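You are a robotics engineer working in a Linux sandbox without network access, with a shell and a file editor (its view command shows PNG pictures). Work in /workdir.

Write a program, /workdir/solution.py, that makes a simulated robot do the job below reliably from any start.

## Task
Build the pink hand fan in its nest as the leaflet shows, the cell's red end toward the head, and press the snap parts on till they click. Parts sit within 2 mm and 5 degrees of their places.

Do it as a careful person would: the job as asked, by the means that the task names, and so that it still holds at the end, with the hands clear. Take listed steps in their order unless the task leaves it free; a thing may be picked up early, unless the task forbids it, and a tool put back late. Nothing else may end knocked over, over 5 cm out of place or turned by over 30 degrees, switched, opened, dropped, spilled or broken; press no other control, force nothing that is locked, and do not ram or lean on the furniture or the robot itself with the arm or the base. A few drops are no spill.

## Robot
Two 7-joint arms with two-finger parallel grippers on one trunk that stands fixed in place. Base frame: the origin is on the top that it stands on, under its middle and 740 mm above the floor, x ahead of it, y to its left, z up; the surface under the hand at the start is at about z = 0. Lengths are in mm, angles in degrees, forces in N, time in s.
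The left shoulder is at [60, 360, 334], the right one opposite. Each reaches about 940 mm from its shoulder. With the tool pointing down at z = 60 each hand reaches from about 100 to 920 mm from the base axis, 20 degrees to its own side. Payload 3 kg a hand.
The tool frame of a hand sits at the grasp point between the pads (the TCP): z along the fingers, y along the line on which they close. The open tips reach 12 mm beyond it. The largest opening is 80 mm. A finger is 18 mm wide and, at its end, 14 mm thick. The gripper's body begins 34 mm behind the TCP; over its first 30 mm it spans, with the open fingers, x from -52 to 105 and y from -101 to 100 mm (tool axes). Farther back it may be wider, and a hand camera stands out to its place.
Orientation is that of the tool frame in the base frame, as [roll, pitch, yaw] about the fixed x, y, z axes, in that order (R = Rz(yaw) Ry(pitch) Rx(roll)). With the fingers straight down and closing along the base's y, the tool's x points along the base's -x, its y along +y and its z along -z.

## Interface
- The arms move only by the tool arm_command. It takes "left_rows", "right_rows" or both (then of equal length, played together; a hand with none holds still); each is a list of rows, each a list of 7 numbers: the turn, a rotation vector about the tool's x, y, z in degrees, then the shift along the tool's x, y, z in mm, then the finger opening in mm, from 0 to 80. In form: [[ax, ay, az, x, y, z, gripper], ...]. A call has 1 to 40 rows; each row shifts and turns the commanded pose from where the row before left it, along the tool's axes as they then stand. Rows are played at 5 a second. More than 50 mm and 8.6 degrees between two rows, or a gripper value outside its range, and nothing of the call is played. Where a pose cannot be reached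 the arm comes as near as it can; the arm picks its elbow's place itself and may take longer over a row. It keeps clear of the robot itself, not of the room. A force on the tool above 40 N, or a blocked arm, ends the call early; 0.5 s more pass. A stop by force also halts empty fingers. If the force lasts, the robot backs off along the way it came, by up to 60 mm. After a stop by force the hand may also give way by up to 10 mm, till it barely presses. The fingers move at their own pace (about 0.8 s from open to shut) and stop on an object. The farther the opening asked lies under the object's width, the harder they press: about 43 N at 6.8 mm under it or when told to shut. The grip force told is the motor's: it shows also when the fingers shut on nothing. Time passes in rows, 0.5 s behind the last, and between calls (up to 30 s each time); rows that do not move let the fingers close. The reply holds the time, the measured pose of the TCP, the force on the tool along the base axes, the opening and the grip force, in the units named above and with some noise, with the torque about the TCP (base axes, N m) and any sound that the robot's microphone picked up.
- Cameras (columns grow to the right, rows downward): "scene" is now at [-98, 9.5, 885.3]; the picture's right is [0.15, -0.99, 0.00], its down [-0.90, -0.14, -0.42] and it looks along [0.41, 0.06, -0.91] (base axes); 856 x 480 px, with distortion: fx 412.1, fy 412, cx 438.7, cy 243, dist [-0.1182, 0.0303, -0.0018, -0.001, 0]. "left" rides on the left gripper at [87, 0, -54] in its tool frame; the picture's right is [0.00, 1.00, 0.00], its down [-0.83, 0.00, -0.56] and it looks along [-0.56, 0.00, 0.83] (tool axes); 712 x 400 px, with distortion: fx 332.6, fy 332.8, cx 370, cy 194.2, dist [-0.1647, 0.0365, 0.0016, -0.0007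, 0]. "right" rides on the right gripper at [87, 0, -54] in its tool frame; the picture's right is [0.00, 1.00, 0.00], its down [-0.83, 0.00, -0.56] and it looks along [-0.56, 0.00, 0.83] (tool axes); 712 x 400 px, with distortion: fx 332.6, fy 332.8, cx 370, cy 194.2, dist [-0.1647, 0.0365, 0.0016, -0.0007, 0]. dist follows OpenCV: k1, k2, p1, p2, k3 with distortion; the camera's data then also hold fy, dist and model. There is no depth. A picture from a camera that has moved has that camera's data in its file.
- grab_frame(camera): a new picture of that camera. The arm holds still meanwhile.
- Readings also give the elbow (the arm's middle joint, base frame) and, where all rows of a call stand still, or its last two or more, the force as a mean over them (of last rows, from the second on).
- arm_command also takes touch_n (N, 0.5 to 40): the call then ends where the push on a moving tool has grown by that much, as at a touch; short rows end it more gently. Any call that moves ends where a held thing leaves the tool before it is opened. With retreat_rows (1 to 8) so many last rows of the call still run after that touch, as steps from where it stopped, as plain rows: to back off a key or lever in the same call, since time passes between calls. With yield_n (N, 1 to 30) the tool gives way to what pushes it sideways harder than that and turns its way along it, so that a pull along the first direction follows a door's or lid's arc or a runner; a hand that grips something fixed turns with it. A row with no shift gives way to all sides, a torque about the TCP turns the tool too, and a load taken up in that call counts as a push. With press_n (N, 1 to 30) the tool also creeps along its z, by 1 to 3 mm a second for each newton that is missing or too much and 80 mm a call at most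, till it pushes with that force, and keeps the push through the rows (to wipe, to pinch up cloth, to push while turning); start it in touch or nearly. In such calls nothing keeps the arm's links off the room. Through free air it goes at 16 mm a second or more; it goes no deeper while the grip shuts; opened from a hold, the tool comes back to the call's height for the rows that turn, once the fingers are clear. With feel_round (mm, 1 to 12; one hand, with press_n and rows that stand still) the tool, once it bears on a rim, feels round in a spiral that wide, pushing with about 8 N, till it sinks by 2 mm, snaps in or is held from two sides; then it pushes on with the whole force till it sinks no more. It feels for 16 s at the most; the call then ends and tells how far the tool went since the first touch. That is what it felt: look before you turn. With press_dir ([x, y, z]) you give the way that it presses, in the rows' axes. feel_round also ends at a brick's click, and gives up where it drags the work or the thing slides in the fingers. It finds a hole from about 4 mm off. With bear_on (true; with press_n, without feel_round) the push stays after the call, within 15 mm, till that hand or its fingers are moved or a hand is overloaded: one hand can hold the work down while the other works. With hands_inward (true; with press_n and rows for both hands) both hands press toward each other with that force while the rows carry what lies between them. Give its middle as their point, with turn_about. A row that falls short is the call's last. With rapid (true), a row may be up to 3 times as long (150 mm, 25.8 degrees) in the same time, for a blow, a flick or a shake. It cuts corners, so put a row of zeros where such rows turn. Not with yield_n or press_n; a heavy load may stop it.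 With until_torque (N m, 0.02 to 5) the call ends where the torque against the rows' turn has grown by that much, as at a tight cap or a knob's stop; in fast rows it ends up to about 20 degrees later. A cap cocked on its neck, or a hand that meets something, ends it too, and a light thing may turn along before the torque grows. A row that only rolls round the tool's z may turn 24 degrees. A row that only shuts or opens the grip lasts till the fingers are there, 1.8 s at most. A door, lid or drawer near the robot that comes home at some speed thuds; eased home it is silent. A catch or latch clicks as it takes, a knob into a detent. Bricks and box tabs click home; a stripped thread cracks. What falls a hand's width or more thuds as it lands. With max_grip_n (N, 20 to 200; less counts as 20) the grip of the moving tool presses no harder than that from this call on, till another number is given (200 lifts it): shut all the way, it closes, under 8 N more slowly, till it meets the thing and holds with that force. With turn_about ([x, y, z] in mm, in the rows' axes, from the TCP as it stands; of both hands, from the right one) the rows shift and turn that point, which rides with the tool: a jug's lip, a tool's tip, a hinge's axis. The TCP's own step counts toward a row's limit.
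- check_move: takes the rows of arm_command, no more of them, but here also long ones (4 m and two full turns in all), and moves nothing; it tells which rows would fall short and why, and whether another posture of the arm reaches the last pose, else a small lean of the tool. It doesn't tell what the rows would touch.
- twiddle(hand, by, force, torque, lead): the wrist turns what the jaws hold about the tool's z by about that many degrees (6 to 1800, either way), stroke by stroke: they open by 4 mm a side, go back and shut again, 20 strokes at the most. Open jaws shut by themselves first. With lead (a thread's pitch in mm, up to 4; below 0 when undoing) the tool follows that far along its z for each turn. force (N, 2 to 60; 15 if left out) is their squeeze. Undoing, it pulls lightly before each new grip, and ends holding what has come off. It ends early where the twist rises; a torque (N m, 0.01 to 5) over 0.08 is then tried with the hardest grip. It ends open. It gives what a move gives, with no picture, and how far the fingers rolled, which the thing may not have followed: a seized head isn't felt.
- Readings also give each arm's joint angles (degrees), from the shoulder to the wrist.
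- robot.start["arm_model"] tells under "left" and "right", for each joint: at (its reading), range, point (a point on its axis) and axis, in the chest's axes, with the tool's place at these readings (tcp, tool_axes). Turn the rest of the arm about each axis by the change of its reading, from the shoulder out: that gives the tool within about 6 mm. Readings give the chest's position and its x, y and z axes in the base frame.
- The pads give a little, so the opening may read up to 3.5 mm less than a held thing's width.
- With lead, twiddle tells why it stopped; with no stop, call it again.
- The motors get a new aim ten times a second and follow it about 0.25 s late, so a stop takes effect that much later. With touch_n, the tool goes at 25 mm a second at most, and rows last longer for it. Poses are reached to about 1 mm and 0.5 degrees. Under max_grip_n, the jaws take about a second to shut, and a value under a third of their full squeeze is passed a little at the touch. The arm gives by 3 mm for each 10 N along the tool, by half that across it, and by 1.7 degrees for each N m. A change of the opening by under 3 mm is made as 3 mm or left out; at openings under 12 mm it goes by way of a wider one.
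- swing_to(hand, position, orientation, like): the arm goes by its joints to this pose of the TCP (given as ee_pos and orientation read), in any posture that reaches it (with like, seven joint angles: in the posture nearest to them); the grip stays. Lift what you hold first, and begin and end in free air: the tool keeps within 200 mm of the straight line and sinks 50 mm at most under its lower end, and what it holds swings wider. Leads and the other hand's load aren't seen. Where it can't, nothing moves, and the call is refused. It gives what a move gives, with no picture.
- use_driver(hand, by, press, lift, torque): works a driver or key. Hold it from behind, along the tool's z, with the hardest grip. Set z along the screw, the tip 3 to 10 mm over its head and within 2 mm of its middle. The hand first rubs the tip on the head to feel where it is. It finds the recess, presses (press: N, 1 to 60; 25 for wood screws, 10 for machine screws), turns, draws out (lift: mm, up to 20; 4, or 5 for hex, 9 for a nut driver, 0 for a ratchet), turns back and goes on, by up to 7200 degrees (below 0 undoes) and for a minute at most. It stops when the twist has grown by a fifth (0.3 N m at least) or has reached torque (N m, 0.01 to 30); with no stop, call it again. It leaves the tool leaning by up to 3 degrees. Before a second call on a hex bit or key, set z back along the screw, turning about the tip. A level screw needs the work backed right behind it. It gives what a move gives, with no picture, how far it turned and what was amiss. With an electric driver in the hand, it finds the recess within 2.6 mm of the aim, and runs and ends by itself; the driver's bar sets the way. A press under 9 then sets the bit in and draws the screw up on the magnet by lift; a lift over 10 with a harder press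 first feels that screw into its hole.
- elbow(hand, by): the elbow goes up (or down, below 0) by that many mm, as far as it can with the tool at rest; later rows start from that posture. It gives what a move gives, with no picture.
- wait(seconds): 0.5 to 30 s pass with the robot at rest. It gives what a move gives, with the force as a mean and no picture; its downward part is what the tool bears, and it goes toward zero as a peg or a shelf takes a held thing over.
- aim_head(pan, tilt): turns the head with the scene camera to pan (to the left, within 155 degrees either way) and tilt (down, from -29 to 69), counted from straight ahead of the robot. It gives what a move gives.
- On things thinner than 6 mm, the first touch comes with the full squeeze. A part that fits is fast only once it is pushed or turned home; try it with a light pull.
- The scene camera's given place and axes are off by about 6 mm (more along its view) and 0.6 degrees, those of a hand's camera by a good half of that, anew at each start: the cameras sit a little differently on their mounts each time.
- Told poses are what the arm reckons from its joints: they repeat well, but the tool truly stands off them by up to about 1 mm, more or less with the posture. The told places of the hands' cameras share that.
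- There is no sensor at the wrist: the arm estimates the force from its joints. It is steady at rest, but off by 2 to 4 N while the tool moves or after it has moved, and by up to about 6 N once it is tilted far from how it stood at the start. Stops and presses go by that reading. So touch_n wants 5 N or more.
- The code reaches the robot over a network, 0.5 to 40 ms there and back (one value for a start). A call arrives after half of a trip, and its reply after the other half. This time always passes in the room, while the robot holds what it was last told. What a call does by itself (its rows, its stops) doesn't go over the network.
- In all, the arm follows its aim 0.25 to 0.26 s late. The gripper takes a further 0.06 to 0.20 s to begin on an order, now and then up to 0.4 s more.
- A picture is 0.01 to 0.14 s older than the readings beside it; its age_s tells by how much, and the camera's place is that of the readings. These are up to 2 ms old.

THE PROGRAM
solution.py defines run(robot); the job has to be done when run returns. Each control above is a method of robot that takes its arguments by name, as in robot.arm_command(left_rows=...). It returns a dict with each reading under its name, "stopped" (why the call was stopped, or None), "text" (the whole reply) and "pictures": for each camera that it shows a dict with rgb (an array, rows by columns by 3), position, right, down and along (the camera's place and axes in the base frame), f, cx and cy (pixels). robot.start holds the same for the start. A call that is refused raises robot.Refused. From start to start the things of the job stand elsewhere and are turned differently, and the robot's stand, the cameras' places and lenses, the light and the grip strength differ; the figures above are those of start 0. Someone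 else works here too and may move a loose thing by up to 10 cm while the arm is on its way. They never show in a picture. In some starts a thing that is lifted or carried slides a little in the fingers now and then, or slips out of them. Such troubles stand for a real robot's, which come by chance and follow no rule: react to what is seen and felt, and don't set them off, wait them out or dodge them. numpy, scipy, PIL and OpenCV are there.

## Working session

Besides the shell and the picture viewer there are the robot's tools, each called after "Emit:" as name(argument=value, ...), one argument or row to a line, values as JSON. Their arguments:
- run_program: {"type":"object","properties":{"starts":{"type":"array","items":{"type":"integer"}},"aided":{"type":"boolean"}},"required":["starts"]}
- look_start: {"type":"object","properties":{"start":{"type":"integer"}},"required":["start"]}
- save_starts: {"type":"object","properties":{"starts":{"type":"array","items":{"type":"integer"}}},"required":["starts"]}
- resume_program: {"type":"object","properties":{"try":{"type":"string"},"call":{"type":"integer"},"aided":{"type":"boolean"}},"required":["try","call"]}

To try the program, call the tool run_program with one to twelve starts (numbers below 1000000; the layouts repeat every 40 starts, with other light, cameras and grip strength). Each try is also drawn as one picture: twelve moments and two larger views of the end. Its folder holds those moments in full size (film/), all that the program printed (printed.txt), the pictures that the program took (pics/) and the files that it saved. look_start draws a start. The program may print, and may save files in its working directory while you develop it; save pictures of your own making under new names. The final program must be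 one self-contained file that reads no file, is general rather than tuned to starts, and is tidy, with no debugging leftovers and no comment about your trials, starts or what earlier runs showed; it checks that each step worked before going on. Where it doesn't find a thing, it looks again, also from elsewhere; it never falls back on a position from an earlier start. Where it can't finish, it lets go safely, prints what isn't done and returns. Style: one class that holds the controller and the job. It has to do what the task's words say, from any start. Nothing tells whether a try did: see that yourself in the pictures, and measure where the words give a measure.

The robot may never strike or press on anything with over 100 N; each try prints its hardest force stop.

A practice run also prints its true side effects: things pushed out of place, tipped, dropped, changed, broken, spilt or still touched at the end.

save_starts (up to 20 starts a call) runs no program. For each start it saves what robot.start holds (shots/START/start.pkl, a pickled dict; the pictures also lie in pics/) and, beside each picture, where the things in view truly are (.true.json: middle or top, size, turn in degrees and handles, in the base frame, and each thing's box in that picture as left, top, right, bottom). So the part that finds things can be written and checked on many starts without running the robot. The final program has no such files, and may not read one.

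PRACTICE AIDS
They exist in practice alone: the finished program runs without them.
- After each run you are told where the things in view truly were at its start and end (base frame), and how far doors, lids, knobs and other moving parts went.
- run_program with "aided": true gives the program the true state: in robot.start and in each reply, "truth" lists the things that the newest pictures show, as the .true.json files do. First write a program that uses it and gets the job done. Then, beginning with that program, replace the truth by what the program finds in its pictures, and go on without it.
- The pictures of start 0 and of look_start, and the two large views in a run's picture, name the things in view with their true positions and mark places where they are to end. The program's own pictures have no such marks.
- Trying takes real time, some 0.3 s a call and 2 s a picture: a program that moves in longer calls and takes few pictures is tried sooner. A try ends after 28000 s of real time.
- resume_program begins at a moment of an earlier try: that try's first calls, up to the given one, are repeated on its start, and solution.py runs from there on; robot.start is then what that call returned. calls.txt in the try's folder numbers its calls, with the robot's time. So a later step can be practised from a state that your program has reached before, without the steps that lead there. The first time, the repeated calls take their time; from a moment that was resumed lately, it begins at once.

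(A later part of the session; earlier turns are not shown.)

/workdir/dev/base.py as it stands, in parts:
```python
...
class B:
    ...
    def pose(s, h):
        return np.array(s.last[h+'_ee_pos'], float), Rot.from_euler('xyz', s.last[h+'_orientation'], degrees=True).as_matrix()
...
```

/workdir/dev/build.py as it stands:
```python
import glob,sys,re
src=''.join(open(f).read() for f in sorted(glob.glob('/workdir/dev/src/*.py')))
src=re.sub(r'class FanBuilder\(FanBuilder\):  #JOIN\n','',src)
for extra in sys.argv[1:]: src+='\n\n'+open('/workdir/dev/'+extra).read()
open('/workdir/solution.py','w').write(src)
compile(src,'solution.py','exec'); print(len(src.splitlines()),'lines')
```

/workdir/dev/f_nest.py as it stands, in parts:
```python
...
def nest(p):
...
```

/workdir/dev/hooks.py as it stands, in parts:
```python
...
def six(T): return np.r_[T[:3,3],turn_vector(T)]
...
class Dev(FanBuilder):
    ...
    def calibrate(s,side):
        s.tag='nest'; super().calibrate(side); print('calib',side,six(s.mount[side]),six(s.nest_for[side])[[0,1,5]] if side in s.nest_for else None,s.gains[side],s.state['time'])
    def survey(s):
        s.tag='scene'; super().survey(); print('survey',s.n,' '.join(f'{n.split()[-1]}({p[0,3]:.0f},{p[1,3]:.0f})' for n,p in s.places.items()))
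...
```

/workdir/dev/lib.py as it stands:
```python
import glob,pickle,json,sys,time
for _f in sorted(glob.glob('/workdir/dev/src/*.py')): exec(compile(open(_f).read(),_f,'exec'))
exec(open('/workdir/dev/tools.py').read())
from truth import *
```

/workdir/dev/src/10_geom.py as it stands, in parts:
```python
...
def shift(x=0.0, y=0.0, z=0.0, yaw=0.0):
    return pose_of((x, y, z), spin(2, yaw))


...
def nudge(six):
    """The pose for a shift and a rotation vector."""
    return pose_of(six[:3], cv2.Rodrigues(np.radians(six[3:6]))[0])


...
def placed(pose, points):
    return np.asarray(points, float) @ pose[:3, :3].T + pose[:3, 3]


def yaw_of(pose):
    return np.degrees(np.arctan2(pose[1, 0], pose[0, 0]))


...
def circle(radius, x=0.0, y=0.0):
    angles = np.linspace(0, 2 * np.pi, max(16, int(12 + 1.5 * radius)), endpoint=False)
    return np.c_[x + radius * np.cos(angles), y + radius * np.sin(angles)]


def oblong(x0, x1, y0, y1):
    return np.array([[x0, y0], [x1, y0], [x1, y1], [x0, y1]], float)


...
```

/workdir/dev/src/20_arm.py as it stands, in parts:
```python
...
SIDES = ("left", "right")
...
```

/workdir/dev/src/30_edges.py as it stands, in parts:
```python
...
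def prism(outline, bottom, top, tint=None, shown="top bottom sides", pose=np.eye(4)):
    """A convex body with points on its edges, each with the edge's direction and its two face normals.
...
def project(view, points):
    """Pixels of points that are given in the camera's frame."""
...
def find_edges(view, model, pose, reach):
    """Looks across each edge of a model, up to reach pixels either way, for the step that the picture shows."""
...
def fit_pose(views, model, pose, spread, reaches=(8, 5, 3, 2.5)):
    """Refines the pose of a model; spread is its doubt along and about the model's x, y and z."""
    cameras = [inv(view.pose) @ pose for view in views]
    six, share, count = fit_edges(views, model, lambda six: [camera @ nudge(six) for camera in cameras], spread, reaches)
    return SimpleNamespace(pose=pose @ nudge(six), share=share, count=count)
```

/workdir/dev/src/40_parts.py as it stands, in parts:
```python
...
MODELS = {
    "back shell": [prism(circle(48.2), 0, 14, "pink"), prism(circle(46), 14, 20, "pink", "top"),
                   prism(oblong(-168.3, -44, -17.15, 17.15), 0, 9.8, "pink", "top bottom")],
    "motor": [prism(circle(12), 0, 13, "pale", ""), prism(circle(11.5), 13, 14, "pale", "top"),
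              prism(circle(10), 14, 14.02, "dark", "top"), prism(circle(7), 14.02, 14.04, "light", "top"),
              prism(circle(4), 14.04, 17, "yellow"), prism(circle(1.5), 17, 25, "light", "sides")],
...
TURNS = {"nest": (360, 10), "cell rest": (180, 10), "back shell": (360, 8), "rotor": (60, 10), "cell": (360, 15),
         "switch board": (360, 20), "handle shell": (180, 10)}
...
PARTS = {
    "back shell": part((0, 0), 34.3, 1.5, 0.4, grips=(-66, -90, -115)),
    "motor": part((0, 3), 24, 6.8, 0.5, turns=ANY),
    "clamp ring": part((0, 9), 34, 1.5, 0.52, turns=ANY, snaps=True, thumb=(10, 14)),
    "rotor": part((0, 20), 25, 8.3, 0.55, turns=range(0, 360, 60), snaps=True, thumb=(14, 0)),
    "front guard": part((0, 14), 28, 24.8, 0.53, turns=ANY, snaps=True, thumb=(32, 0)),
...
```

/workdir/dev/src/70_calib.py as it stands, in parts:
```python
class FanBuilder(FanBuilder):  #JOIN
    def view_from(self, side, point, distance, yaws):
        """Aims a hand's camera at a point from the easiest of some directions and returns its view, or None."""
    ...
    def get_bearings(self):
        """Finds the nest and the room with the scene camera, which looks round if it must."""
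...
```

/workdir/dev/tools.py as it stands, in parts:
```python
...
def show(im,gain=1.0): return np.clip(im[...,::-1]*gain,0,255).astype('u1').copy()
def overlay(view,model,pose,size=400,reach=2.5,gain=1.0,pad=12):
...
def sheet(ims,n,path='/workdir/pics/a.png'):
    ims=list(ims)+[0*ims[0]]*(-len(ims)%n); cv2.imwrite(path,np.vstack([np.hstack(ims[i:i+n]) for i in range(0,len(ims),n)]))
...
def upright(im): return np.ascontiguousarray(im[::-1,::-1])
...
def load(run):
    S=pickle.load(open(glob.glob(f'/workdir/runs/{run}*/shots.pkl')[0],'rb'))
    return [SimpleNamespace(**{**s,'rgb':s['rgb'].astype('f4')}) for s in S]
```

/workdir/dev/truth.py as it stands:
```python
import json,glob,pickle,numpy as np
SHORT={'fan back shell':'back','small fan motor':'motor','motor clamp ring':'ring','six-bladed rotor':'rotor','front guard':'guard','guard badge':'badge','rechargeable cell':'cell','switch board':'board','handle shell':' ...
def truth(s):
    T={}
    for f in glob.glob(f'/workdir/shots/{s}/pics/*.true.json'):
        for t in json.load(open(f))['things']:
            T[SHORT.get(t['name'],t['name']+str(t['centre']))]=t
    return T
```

```bash
cd /workdir/dev; tail -40 ../runs/009_start38/printed.txt | cut -c1-200; cat > t.py <<'E'
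from lib import *
S=load('009'); T=load('010')
sheet([upright(show(v.rgb)) for v in [S[43],S[45],S[47],T[15],T[16],T[17]]],2)
E
python t.py
```

```text
   push d [-0.14  0.03 -0.26] z 7.5 F [2.1 1.2 2.8] w 0.0 
  EXTRA {"right joints allow a turn about the tool's z of": [100.0, -320.0]}
   push d [-0.35  0.32 -0.26] z 6.6 F [1.9 1.4 2.2] w 0.0 
  EXTRA {"right joints allow a turn about the tool's z of": [100.0, -320.0]}
   push d [-0.34  0.32 -0.26] z 4.3 F [1.4 0.2 0.7] w 0.0 
  EXTRA {"right joints allow a turn about the tool's z of": [100.0, -320.0]}
   push d [-0.25  0.43 -0.26] z 3.5 F [ 2.1 -0.1  1.2] w 0.0 
  EXTRA {"right joints allow a turn about the tool's z of": [100.0, -320.0]}
   push d [-0.15  0.73 -0.26] z 2.3 F [1.6 0.4 3.3] w 0.0 
  EXTRA {"right joints allow a turn about the tool's z of": [100.0, -320.0]}
   push d [-0.15  0.73 -0.26] z 2.1 F [ 1.  -0.7  6.2] w 0.0 
  EXTRA {"right joints allow a turn about the tool's z of": [100.0, -320.0]}
   push d [-0.54  0.42 -0.26] z -1.6 F [ 1.6 -0.2  1. ] w 0.0 
  EXTRA {"right joints allow a turn about the tool's z of": [100.0, -320.0]}
   push d [-0.54  0.22 -0.26] z -3.1 F [1.2 0.5 0.8] w 0.0 
  EXTRA {"right joints allow a turn about the tool's z of": [100.0, -320.0]}
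   push d [-0.54  0.32 -0.26] z -4.1 F [1.  0.6 1. ] w 0.0 
  EXTRA {"right joints allow a turn about the tool's z of": [100.0, -320.0]}
   push d [-0.44  0.32 -0.26] z -4.8 F [ 1.  -0.3  3.8] w 0.0 
  EXTRA {"right joints allow a turn about the tool's z of": [100.0, -320.0]}
   push d [-0.44  0.32 -0.26] z -4.9 F [ 0.4 -1.3  6.9] w 0.0 
  EXTRA {"right joints allow a turn about the tool's z of": [100.0, -320.0]}
   push d [-0.44  0.32 -0.26] z -5.0 F [-0.7 -2.9 12. ] w 0.0 
  EXTRA {"right joints allow a turn about the tool's z of": [100.0, -320.0]}
   push d [-0.34  0.33 -0.26] z -5.0 F [-1.1 -4.  15.1] w 0.0 
  EXTRA {"right joints allow a turn about the tool's z of": [100.0, -310.0]}
  EXTRA {'taken': ''}
===== switch board 289
Traceback (most recent call last):
  File "solution.py", line 1003, in run
    try: x.job()
         ~~~~~^^
  File "solution.py", line 970, in job
    c,side,g,gp,q,q2,yaw=min(opts,key=lambda o:o[0]); print(side,yaw,round(c),np.round(q),np.round(q2))
                         ~~~^^^^^^^^^^^^^^^^^^^^^^^^
ValueError: min() iterable argument is empty
```

View /workdir/pics/a.png

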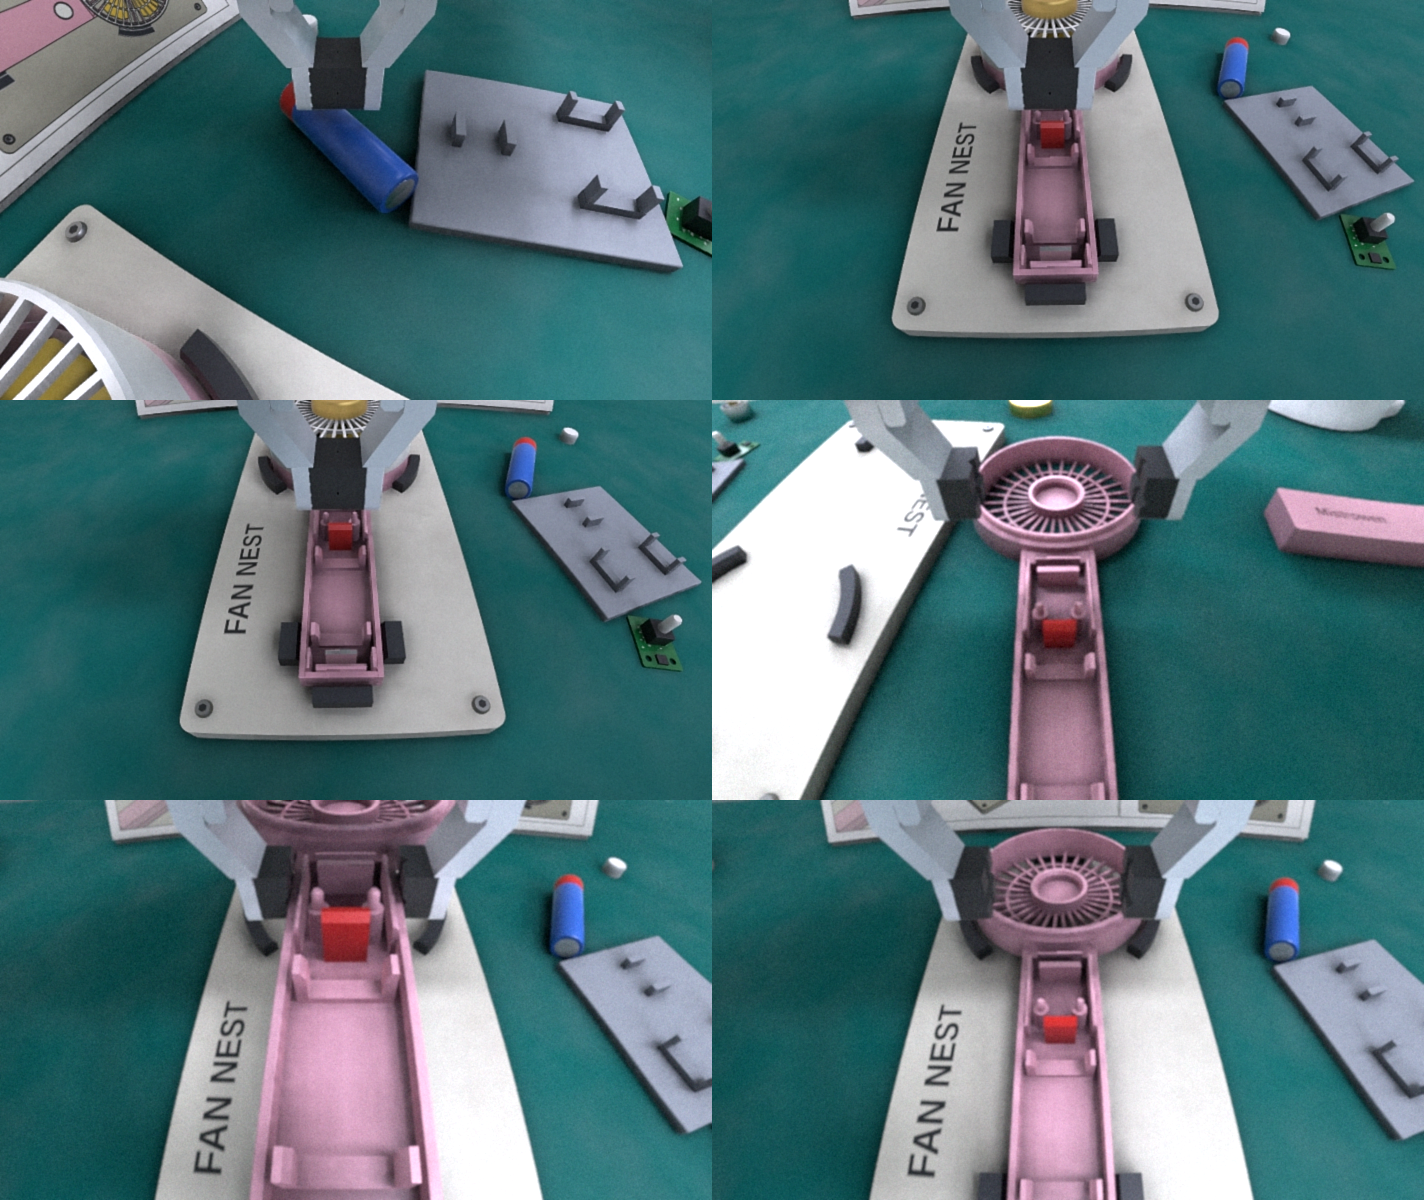

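```bash
cd /workdir/dev; cat > t.py <<'E'
from lib import *
S=load('009'); T=load('010')
ims=[]
for v,n,p in [(T[15],'back shell',shift(297.4,150.07,0,-167)),(S[12],'back shell',shift(297.4,150.07,0,-167)),(T[17],'back shell',T[17].nest@shift(z=10)),(T[21],'clamp ring',shift(261.5,-327.6)),(T[23],'clamp ring',shift(312.7,-314.4)),(S[22],'clamp ring',shift(260,-328))]:
    f=fit_pose([v],MODELS[n],p,[5,5,.02,.01,.01,6 if n in TURNS else .01]); print(n,six(f.pose),f.share,f.count)
    ims.append(overlay(v,MODELS[n],f.pose,size=600))
sheet(ims,3)
E
python t.py
```

```text
back shell [ 297.4   150.05    0.      0.01    0.   -167.43] 0.5619834710743802 68
back shell [ 294.66  150.26   -0.01    0.     -0.   -168.17] 0.6595744680851063 93
back shell [420.7   29.92  10.01  -0.01   0.04   0.01] 0.5420560747663551 58
clamp ring [ 261.56 -327.58   -0.      0.      0.      0.  ] 0.6 48
clamp ring [ 312.73 -314.45   -0.01    0.      0.     -0.  ] 0.5 40
clamp ring [ 261.25 -327.78   -0.      0.      0.     -0.  ] 0.55 44
```

View /workdir/pics/a.png

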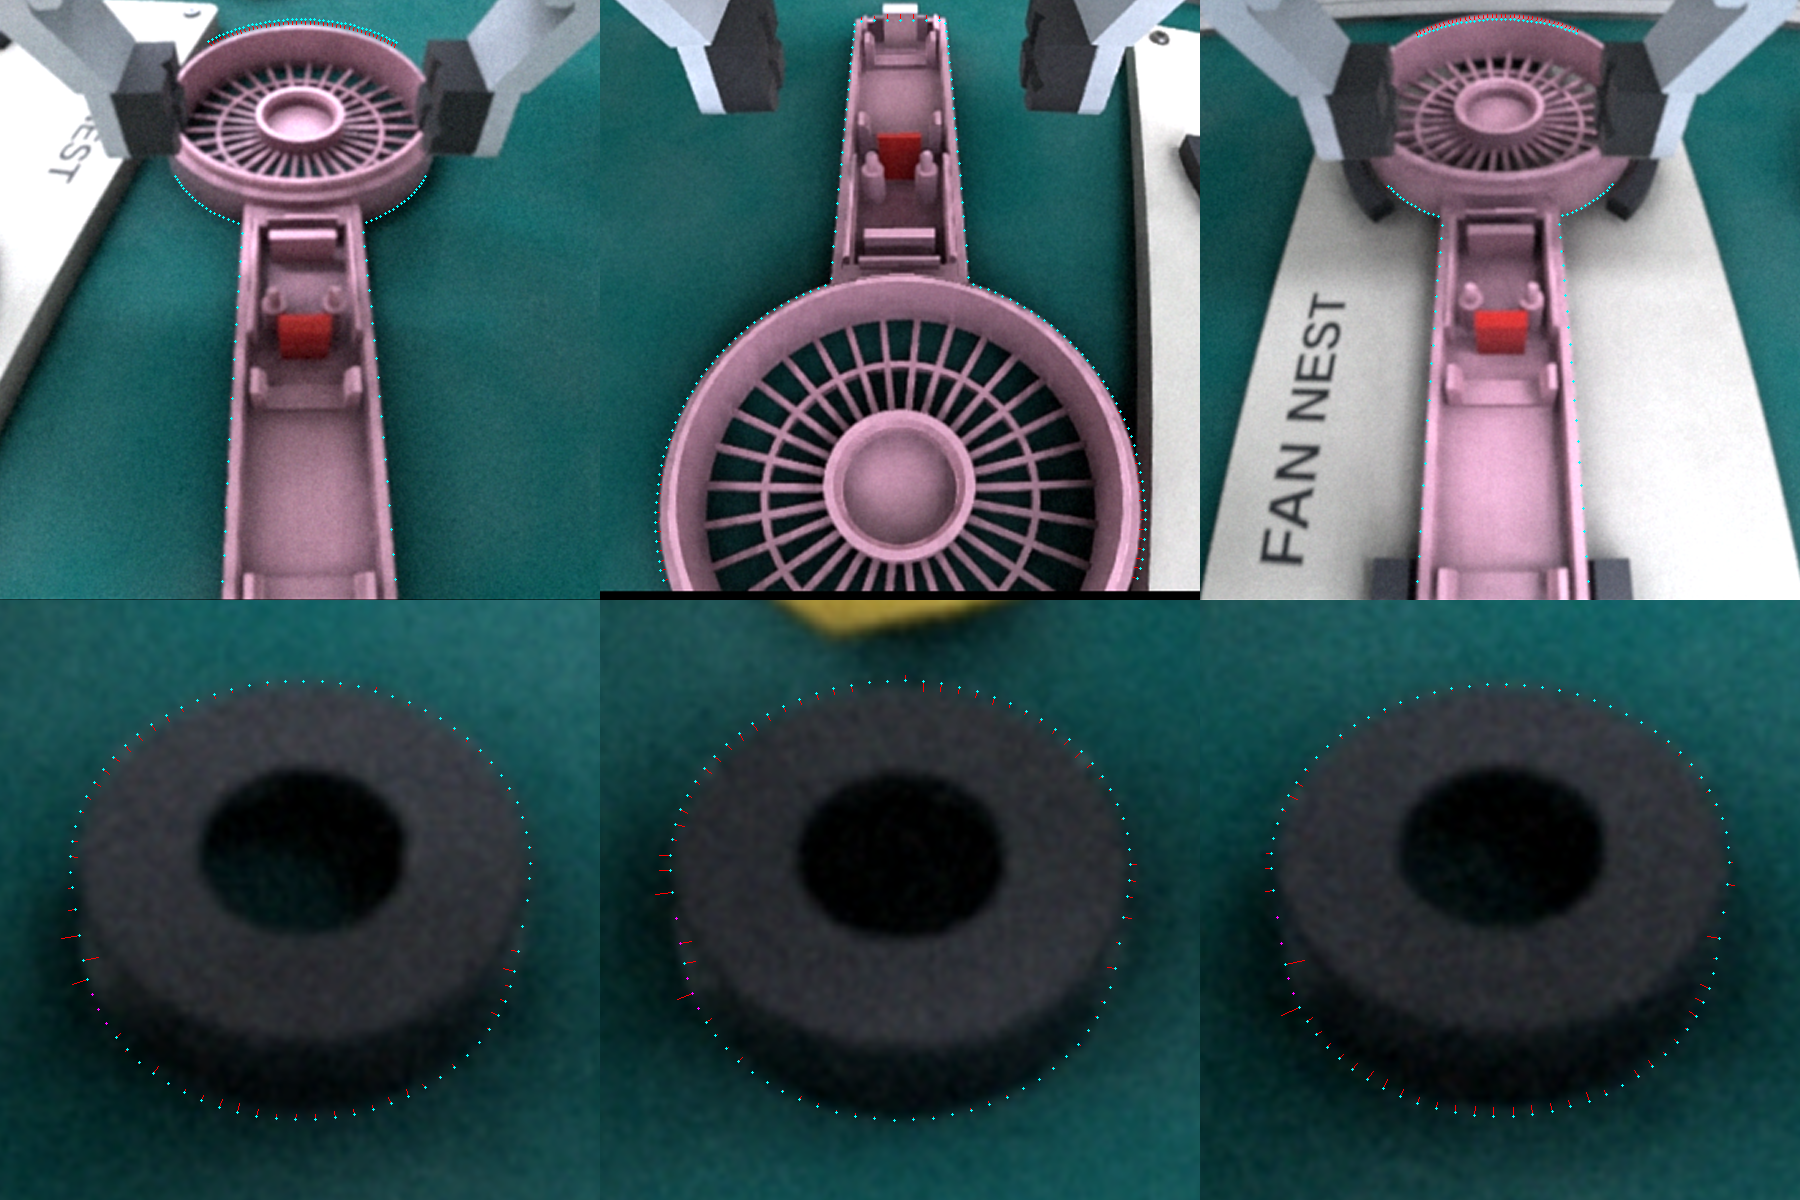

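```bash
cd /workdir/dev; cat > x2.py <<'E'
class X(Dev):
    def build(s):
        s.get_bearings()
        for side in SIDES: s.calibrate(side)
        s.survey()
        for name in sorted(list(PARTS)+['cell rest'],key=lambda n:s.places[n][1,3]):
            p=s.places[name]; side='left' if p[1,3]>0 else 'right'
            pts=[(0,0,8)] if name!='back shell' else [(0,0,8),(-75,0,8),(-140,0,8)]
            if name=='handle shell': pts=[(30,0,8),(-30,0,8)]
            s.tag='multi '+name
            for pt in pts:
                for yaw in (0,90,180,270):
                    y=yaw_of(p)+yaw
                    v=s.view_from(side,placed(p,pt),135,(y,y+25,y-25))
                    if v is None: print('none',name,yaw)
def run(robot):
    x=X(robot)
    try: x.build()
    finally: pickle.dump(x.shots,open('shots.pkl','wb'))
E
cd ..; python dev/build.py hooks.py x2.py
```

```text
1339 lines
```

Emit:
run_program(
  starts=[25],
  aided=true,
)

```text
start 25: the program ran to its end; ended at 342 s after 212 calls; force stops 0; side effects: none; picture: runs/011_start25/film.png
truly, at the start (base frame, mm): fan back shell middle [358.0, 191.0, 10.0], turned -86.0 degrees; small fan motor middle [130.0, -263.0, 13.0], turned -141.0 degrees; switch board middle [208.0, 170.0, 10.0], turned -58.0 degrees; motor clamp ring middle [563.0, -244.0, 5.0], turned 42.0 degrees; six-bladed rotor middle [146.0, -56.0, 7.0], turned -12.0 degrees; front guard middle [522.0, 414.0, 16.0], turned -87.0 degrees; guard badge middle [307.0, -348.0, 5.0], turned 127.0 degrees; rechargeable cell middle [327.0, -66.0, 9.0], turned 109.0 degrees; handle shell middle [287.0, 329.0, 9.0], turned -87.0 degrees; push button middle [404.0, -271.0, 5.0], turned -164.0 degrees; hand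 fan leaflet middle [600.0, 45.0, 133.0], turned -93.0 degrees; cell rest middle [288.0, -135.0, 9.0], turned -90.0 degrees; unfinished fan middle [381.0, -463.0, 34.0], turned -93.0 degrees
truly, at the end (base frame, mm): fan back shell middle [358.0, 191.0, 10.0], turned -86.0 degrees; small fan motor middle [130.0, -263.0, 13.0], turned -141.0 degrees; switch board middle [208.0, 170.0, 10.0], turned -58.0 degrees; motor clamp ring middle [563.0, -244.0, 5.0], turned 42.0 degrees; six-bladed rotor middle [139.0, 0.0, 7.0], turned -17.0 degrees; front guard middle [522.0, 414.0, 16.0], turned -87.0 degrees; guard badge middle [307.0, -348.0, 5.0], turned 127.0 degrees; rechargeable cell middle [327.0, -66.0, 9.0], turned 109.0 degrees; handle shell middle [287.0, 329.0, 9.0], turned -87.0 degrees; push button middle [404.0, -271.0, 5.0], turned -164.0 degrees; hand fan leaflet middle [600.0, 45.0, 133.0], turned -93.0 degrees
calib left [-2.72 -2.5  -4.93 -0.26 -0.17 -0.3 ] [413.65  29.08  -0.02] [0.99 1.   1.1 ] 35.1
calib right [-0.43  0.41  3.5   0.22  0.24  0.31] [413.99  29.24  -0.16] [0.97 1.   1.1 ] 65.5
survey 40 shell(418,192) guard(524,412) rotor(148,-56) badge(306,-346) shell(290,328) rest(290,-136) ring(568,-246) motor(130,-262) button(406,-272) cell(332,-66) board(214,172)
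none motor 0
none motor 90
none motor 180
none motor 270
none clamp ring 0
none clamp ring 180
none clamp ring 270
  route right [ 301. -136.   66.] 3 0 0.5
none rotor 180
  REFUSED swing_to right [153. -66.  66.] [   5.    8.   56.  169.  -41.    9. -197.] it found no way there; nothing moved
  REFUSED swing_to right [153. -66.  66.] [   5.    8.   56.  169.  -41.    9. -197.] it found no way there; nothing moved
  REFUSED swing_to right [153. -66.  66.] [   5.    8.   56.  169.  -41.    9. -197.] it found no way there; nothing moved
  REFUSED swing_to right [153. -66.  66.] [   5.    8.   56.  169.  -41.    9. -197.] it found no way there; nothing moved
  REFUSED swing_to right [153. -66.  66.] [   5.    8.   56.  169.  -41.    9. -197.] it found no way there; nothing moved
  REFUSED swing_to right [153. -66.  66.] [   5.    8.   56.  169.  -41.    9. -197.] it found no way there; nothing moved
none rotor 270
  swing left [332. 188.  66.] [  33.    4.   -0.  169.    0.    7. -145.] [-8.  0.  7. -0. -3.  0.  2.] None
  swing left [279. 174.  66.] [  17.   19.   31.  146.  151.  -20. -193.] [ -7.   1.   9.   2. -10.  -1.  11.] None
  REFUSED swing_to left [259. 337. 106.] [-79.  10.  96. 163. 150. -21. -41.] it found no way there; nothing moved
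  route left [259. 337.  66.] 3 1 0.1
  REFUSED swing_to left [259. 337. 106.] [-79.  10.  96. 163. 150. -21. -41.] it found no way there; nothing moved
  REFUSED swing_to left [259. 337.  66.] [-18.  10.  36. 162. 151. -12. -41.] it found no way there; nothing moved
  REFUSED swing_to left [259. 337.  66.] [-18.  10.  36. 162. 151. -12. -41.] it found no way there; nothing moved
  REFUSED swing_to left [259. 337.  66.] [-18.  10.  36. 162. 151. -12. -41.] it found no way there; nothing moved
  REFUSED swing_to left [260. 337.  69.] [-27.  10.  43. 162. 150. -13. -43.] it found no way there; nothing moved
```

```bash
cd /workdir/dev; cat > dims.py <<'E'
from lib import *
def fit_dims(views,fn,p0,ps,pose,spread,reaches=(6,4,3,2.5,2.5),jit=0.15,quiet=False):
    """fn(p)->model ; joint fit of dims, pose, per-view offset"""
    p=np.array(p0,float); ps=np.array(ps,float); n=len(p); sixx=np.zeros(6); off=np.zeros((len(views),3)); spread=np.array(spread,float)
    def cams(sx,off): return [inv(v.pose)@shift(*o)@pose@nudge(sx) for v,o in zip(views,off)]
    for reach in reaches:
        m=fn(p); allp=np.concatenate([b.edges[:,0] for b in m])
        dm=[]
        for k in range(n):
            q=p.copy(); q[k]+=1e-4; a=np.concatenate([b.edges[:,0] for b in fn(q)]); dm.append((a-allp)/1e-4 if len(a)==len(allp) else 0*allp)
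        E=[find_edges(v,m,c,reach) for v,c in zip(views,cams(sixx,off))]
        idx=[cdist(e[0],allp).argmin(1) if len(e[0]) else np.zeros(0,int) for e in E]
        def res(x):
            return np.concatenate([((project(v,placed(c,e[0]+sum((x[k]-p[k])*dm[k][i] for k in range(n))))-e[1])*e[2]).sum(1) for v,c,e,i in zip(views,cams(x[n:n+6],x[n+6:].reshape(-1,3)),E,idx)])
        x=np.r_[p,sixx,off.ravel()]; x0=np.r_[p0,np.zeros(6+off.size)]; sg=np.r_[ps,spread,np.full(off.size,jit)]
        r=res(x); J=np.array([(res(x+1e-3*s)-r)/1e-3 for s in np.diag(sg)]).T; w=np.concatenate([e[3] for e in E]); ch=np.zeros(len(x))
        for sc in reach*np.array([1,.5,.25,.17,.17,.17]):
            W=J.T*w**2/(sc**2+(r+J@ch)**2); ch=-np.linalg.solve(W@J+np.eye(len(x)),W@r+(x-x0)/sg)
        x=x+ch*sg; r=res(x); p,sixx,off=x[:n],x[n:n+6],x[n+6:].reshape(-1,3)
    sd=np.sqrt(np.diag(inv(W@J+np.eye(len(x)))))*sg
    if not quiet: print('p',p,'sd',sd[:n],'pose',six(pose@nudge(sixx)),'share',((abs(r)<.8)&(w>.3)).mean().round(2),len(r),'off',np.abs(off).max().round(2))
    return p,pose@nudge(sixx),[shift(*o)@pose@nudge(sixx) for o in off]
S=load('011')
def views_of(n): return [v for v in S if v.tag=='multi '+n]
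E
cat > t.py <<'E'
from dims import *
for n in list(PARTS)+['cell rest']: print(n,len(views_of(n)))
V=views_of('back shell'); sheet([upright(show(v.rgb,.9)) for v in V],3)
E
python t.py
```

```text
back shell 12
motor 0
clamp ring 1
rotor 2
front guard 4
badge 4
cell 4
switch board 4
handle shell 8
push button 4
cell rest 4
```

View /workdir/pics/a.png

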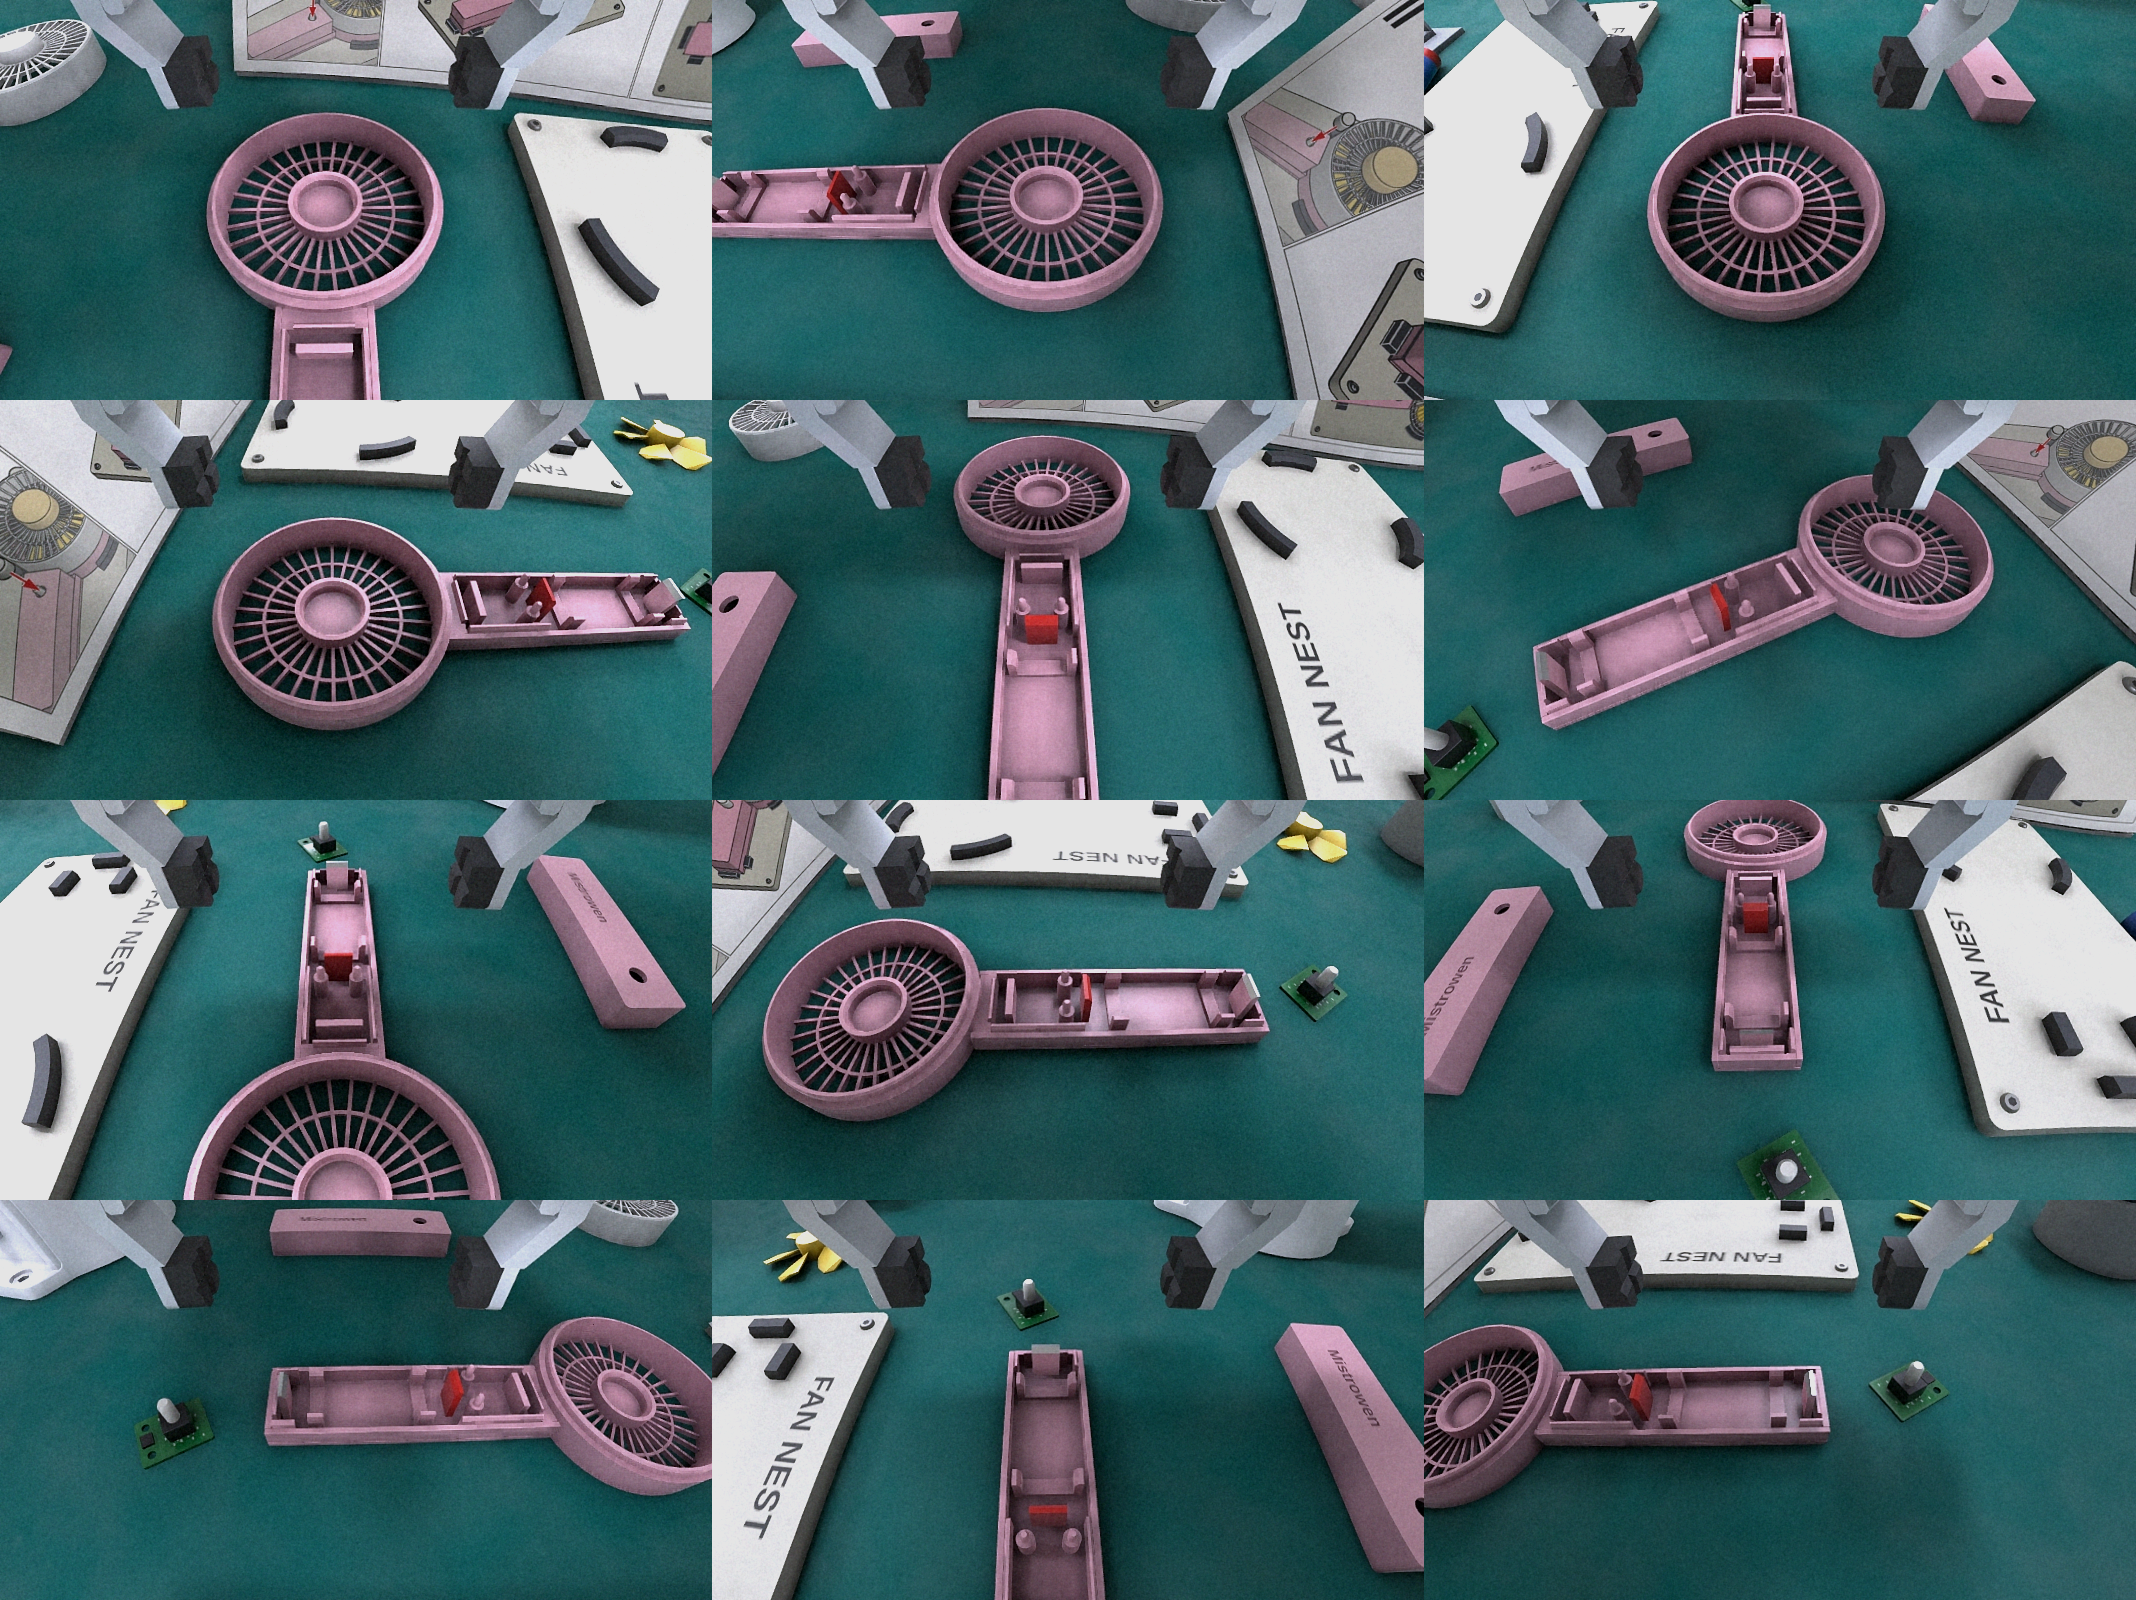

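```bash
cd /workdir/dev; cat > t.py <<'E'
from dims import *
def C(r,r0,x=0,y=0): return circle(r0)*r/r0+(x,y)
V=views_of('back shell')
def fn(p):
    r1,h1,r2,h2,x0,hw,hh,a,b,c,d,z0=p
    return [prism(C(r1,48),z0,h1,'pink'),prism(C(r2,45),14,h2,'pink','top'),prism(oblong(x0,-44,-hw,hw),0,hh,'pink','top bottom'),prism(oblong(a,b,-c,c),10,d,'red','top sides')]
p,pose,ps=fit_dims(V,fn,[48,14,45,19,-168,17,10,-92.4,-89.5,6,19.4,0],[1,1,1,1,1,1,1,1,1,1,1,1],shift(418,195,0,4),[5,5,.05,.01,.01,4],reaches=(12,8,6,4,3,2.5,2.5))
sheet([overlay(v,fn(p),q,size=650,gain=.9) for v,q in list(zip(V,ps))[:6]],3)
E
python t.py
```

```text
p [  47.93   14.     47.51   15.39 -168.23   17.08    9.73  -92.51  -89.72    6.03   18.85   -0.61] sd [0.03 1.   0.03 0.05 0.08 0.02 0.07 0.07 0.06 0.03 0.08 0.07] pose [418.75 194.01   0.1   -0.    -0.     3.97] share 0.8 2451 off 0.51
```

View /workdir/pics/a.png

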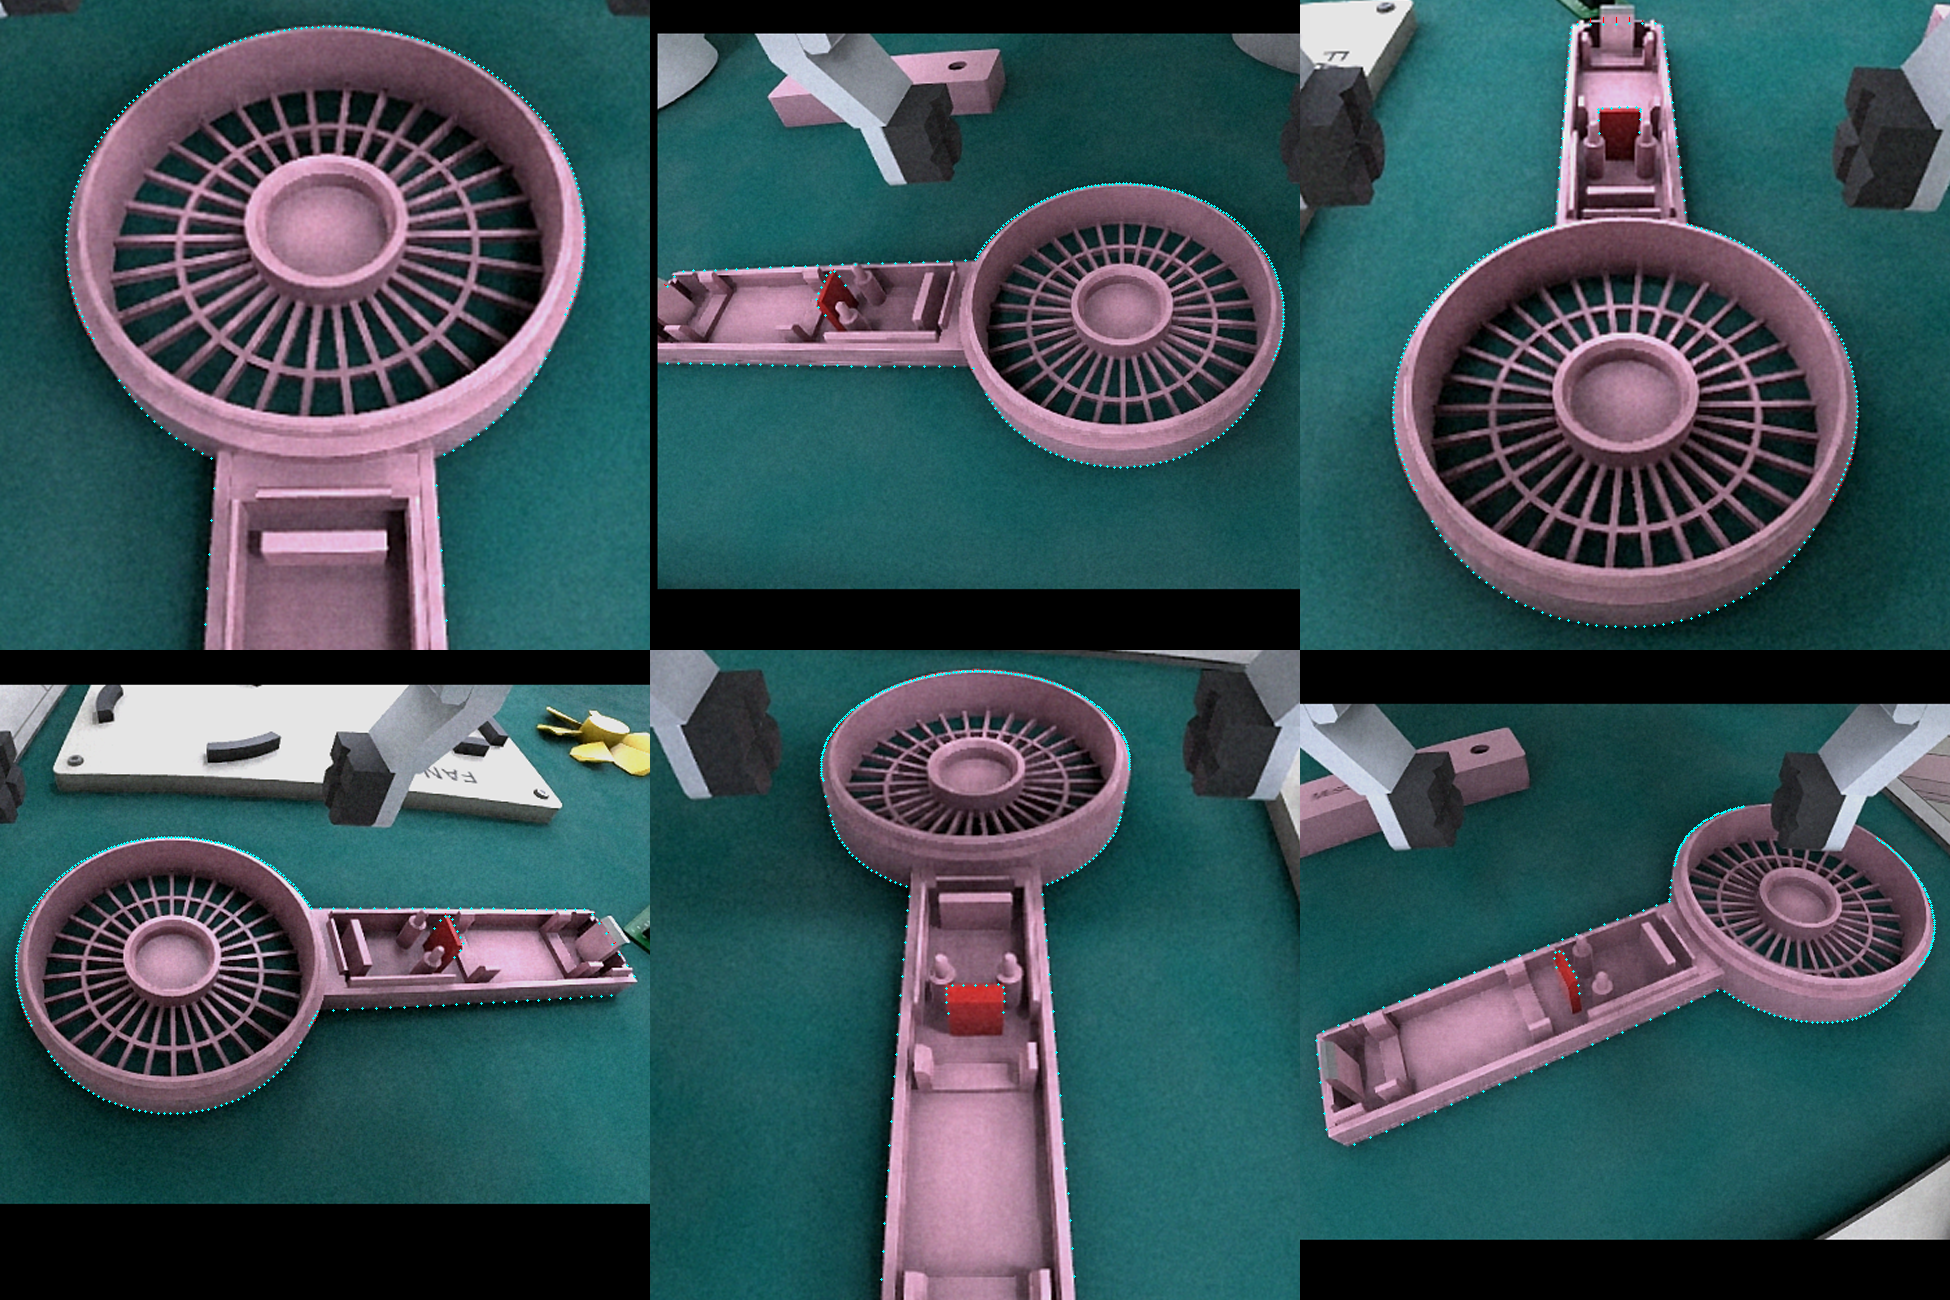

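```bash
cd /workdir/dev; cat >> dims.py <<'E'
def C(r,r0,x=0,y=0): return circle(r0)*r/r0+(x,y)
def crop(v,pose,pt,r=50,size=650,gain=.9,marks=()):
    pc=inv(v.pose)@pose; c=project(v,placed(pc,pt)); sc=size/(2*r)
    M=np.array([[-sc,0,size/2+sc*c[0]],[0,-sc,size/2+sc*c[1]]])
    im=cv2.warpAffine(show(v.rgb,gain),M,(size,size),flags=cv2.INTER_CUBIC)
    for m in marks:
        for q in project(v,placed(pc,np.atleast_2d(m))): cv2.circle(im,tuple(int(round(u)) for u in M@[q[0],q[1],1]),1,(255,255,0),-1)
    return im
def ring3(r,z,x=0,y=0): return np.c_[C(r,20,x,y),np.full(42,z)]
E
cat > t.py <<'E'
from dims import *
V=views_of('back shell'); P=shift(418.75,194.01,0,3.97)
mk=[ring3(48,14),ring3(45,18),ring3(48,0)]
sheet([crop(V[0],P,(-44,10,14),45,marks=mk),crop(V[0],P,(0,44,14),45,marks=mk),crop(V[4],P,(-20,30,14),45,marks=mk),crop(V[7],P,(-85,0,10),60),crop(V[7],P,(-150,0,10),60),crop(V[9],P,(-150,0,10),60)],3)
E
python t.py
```

```text
(no output)
```

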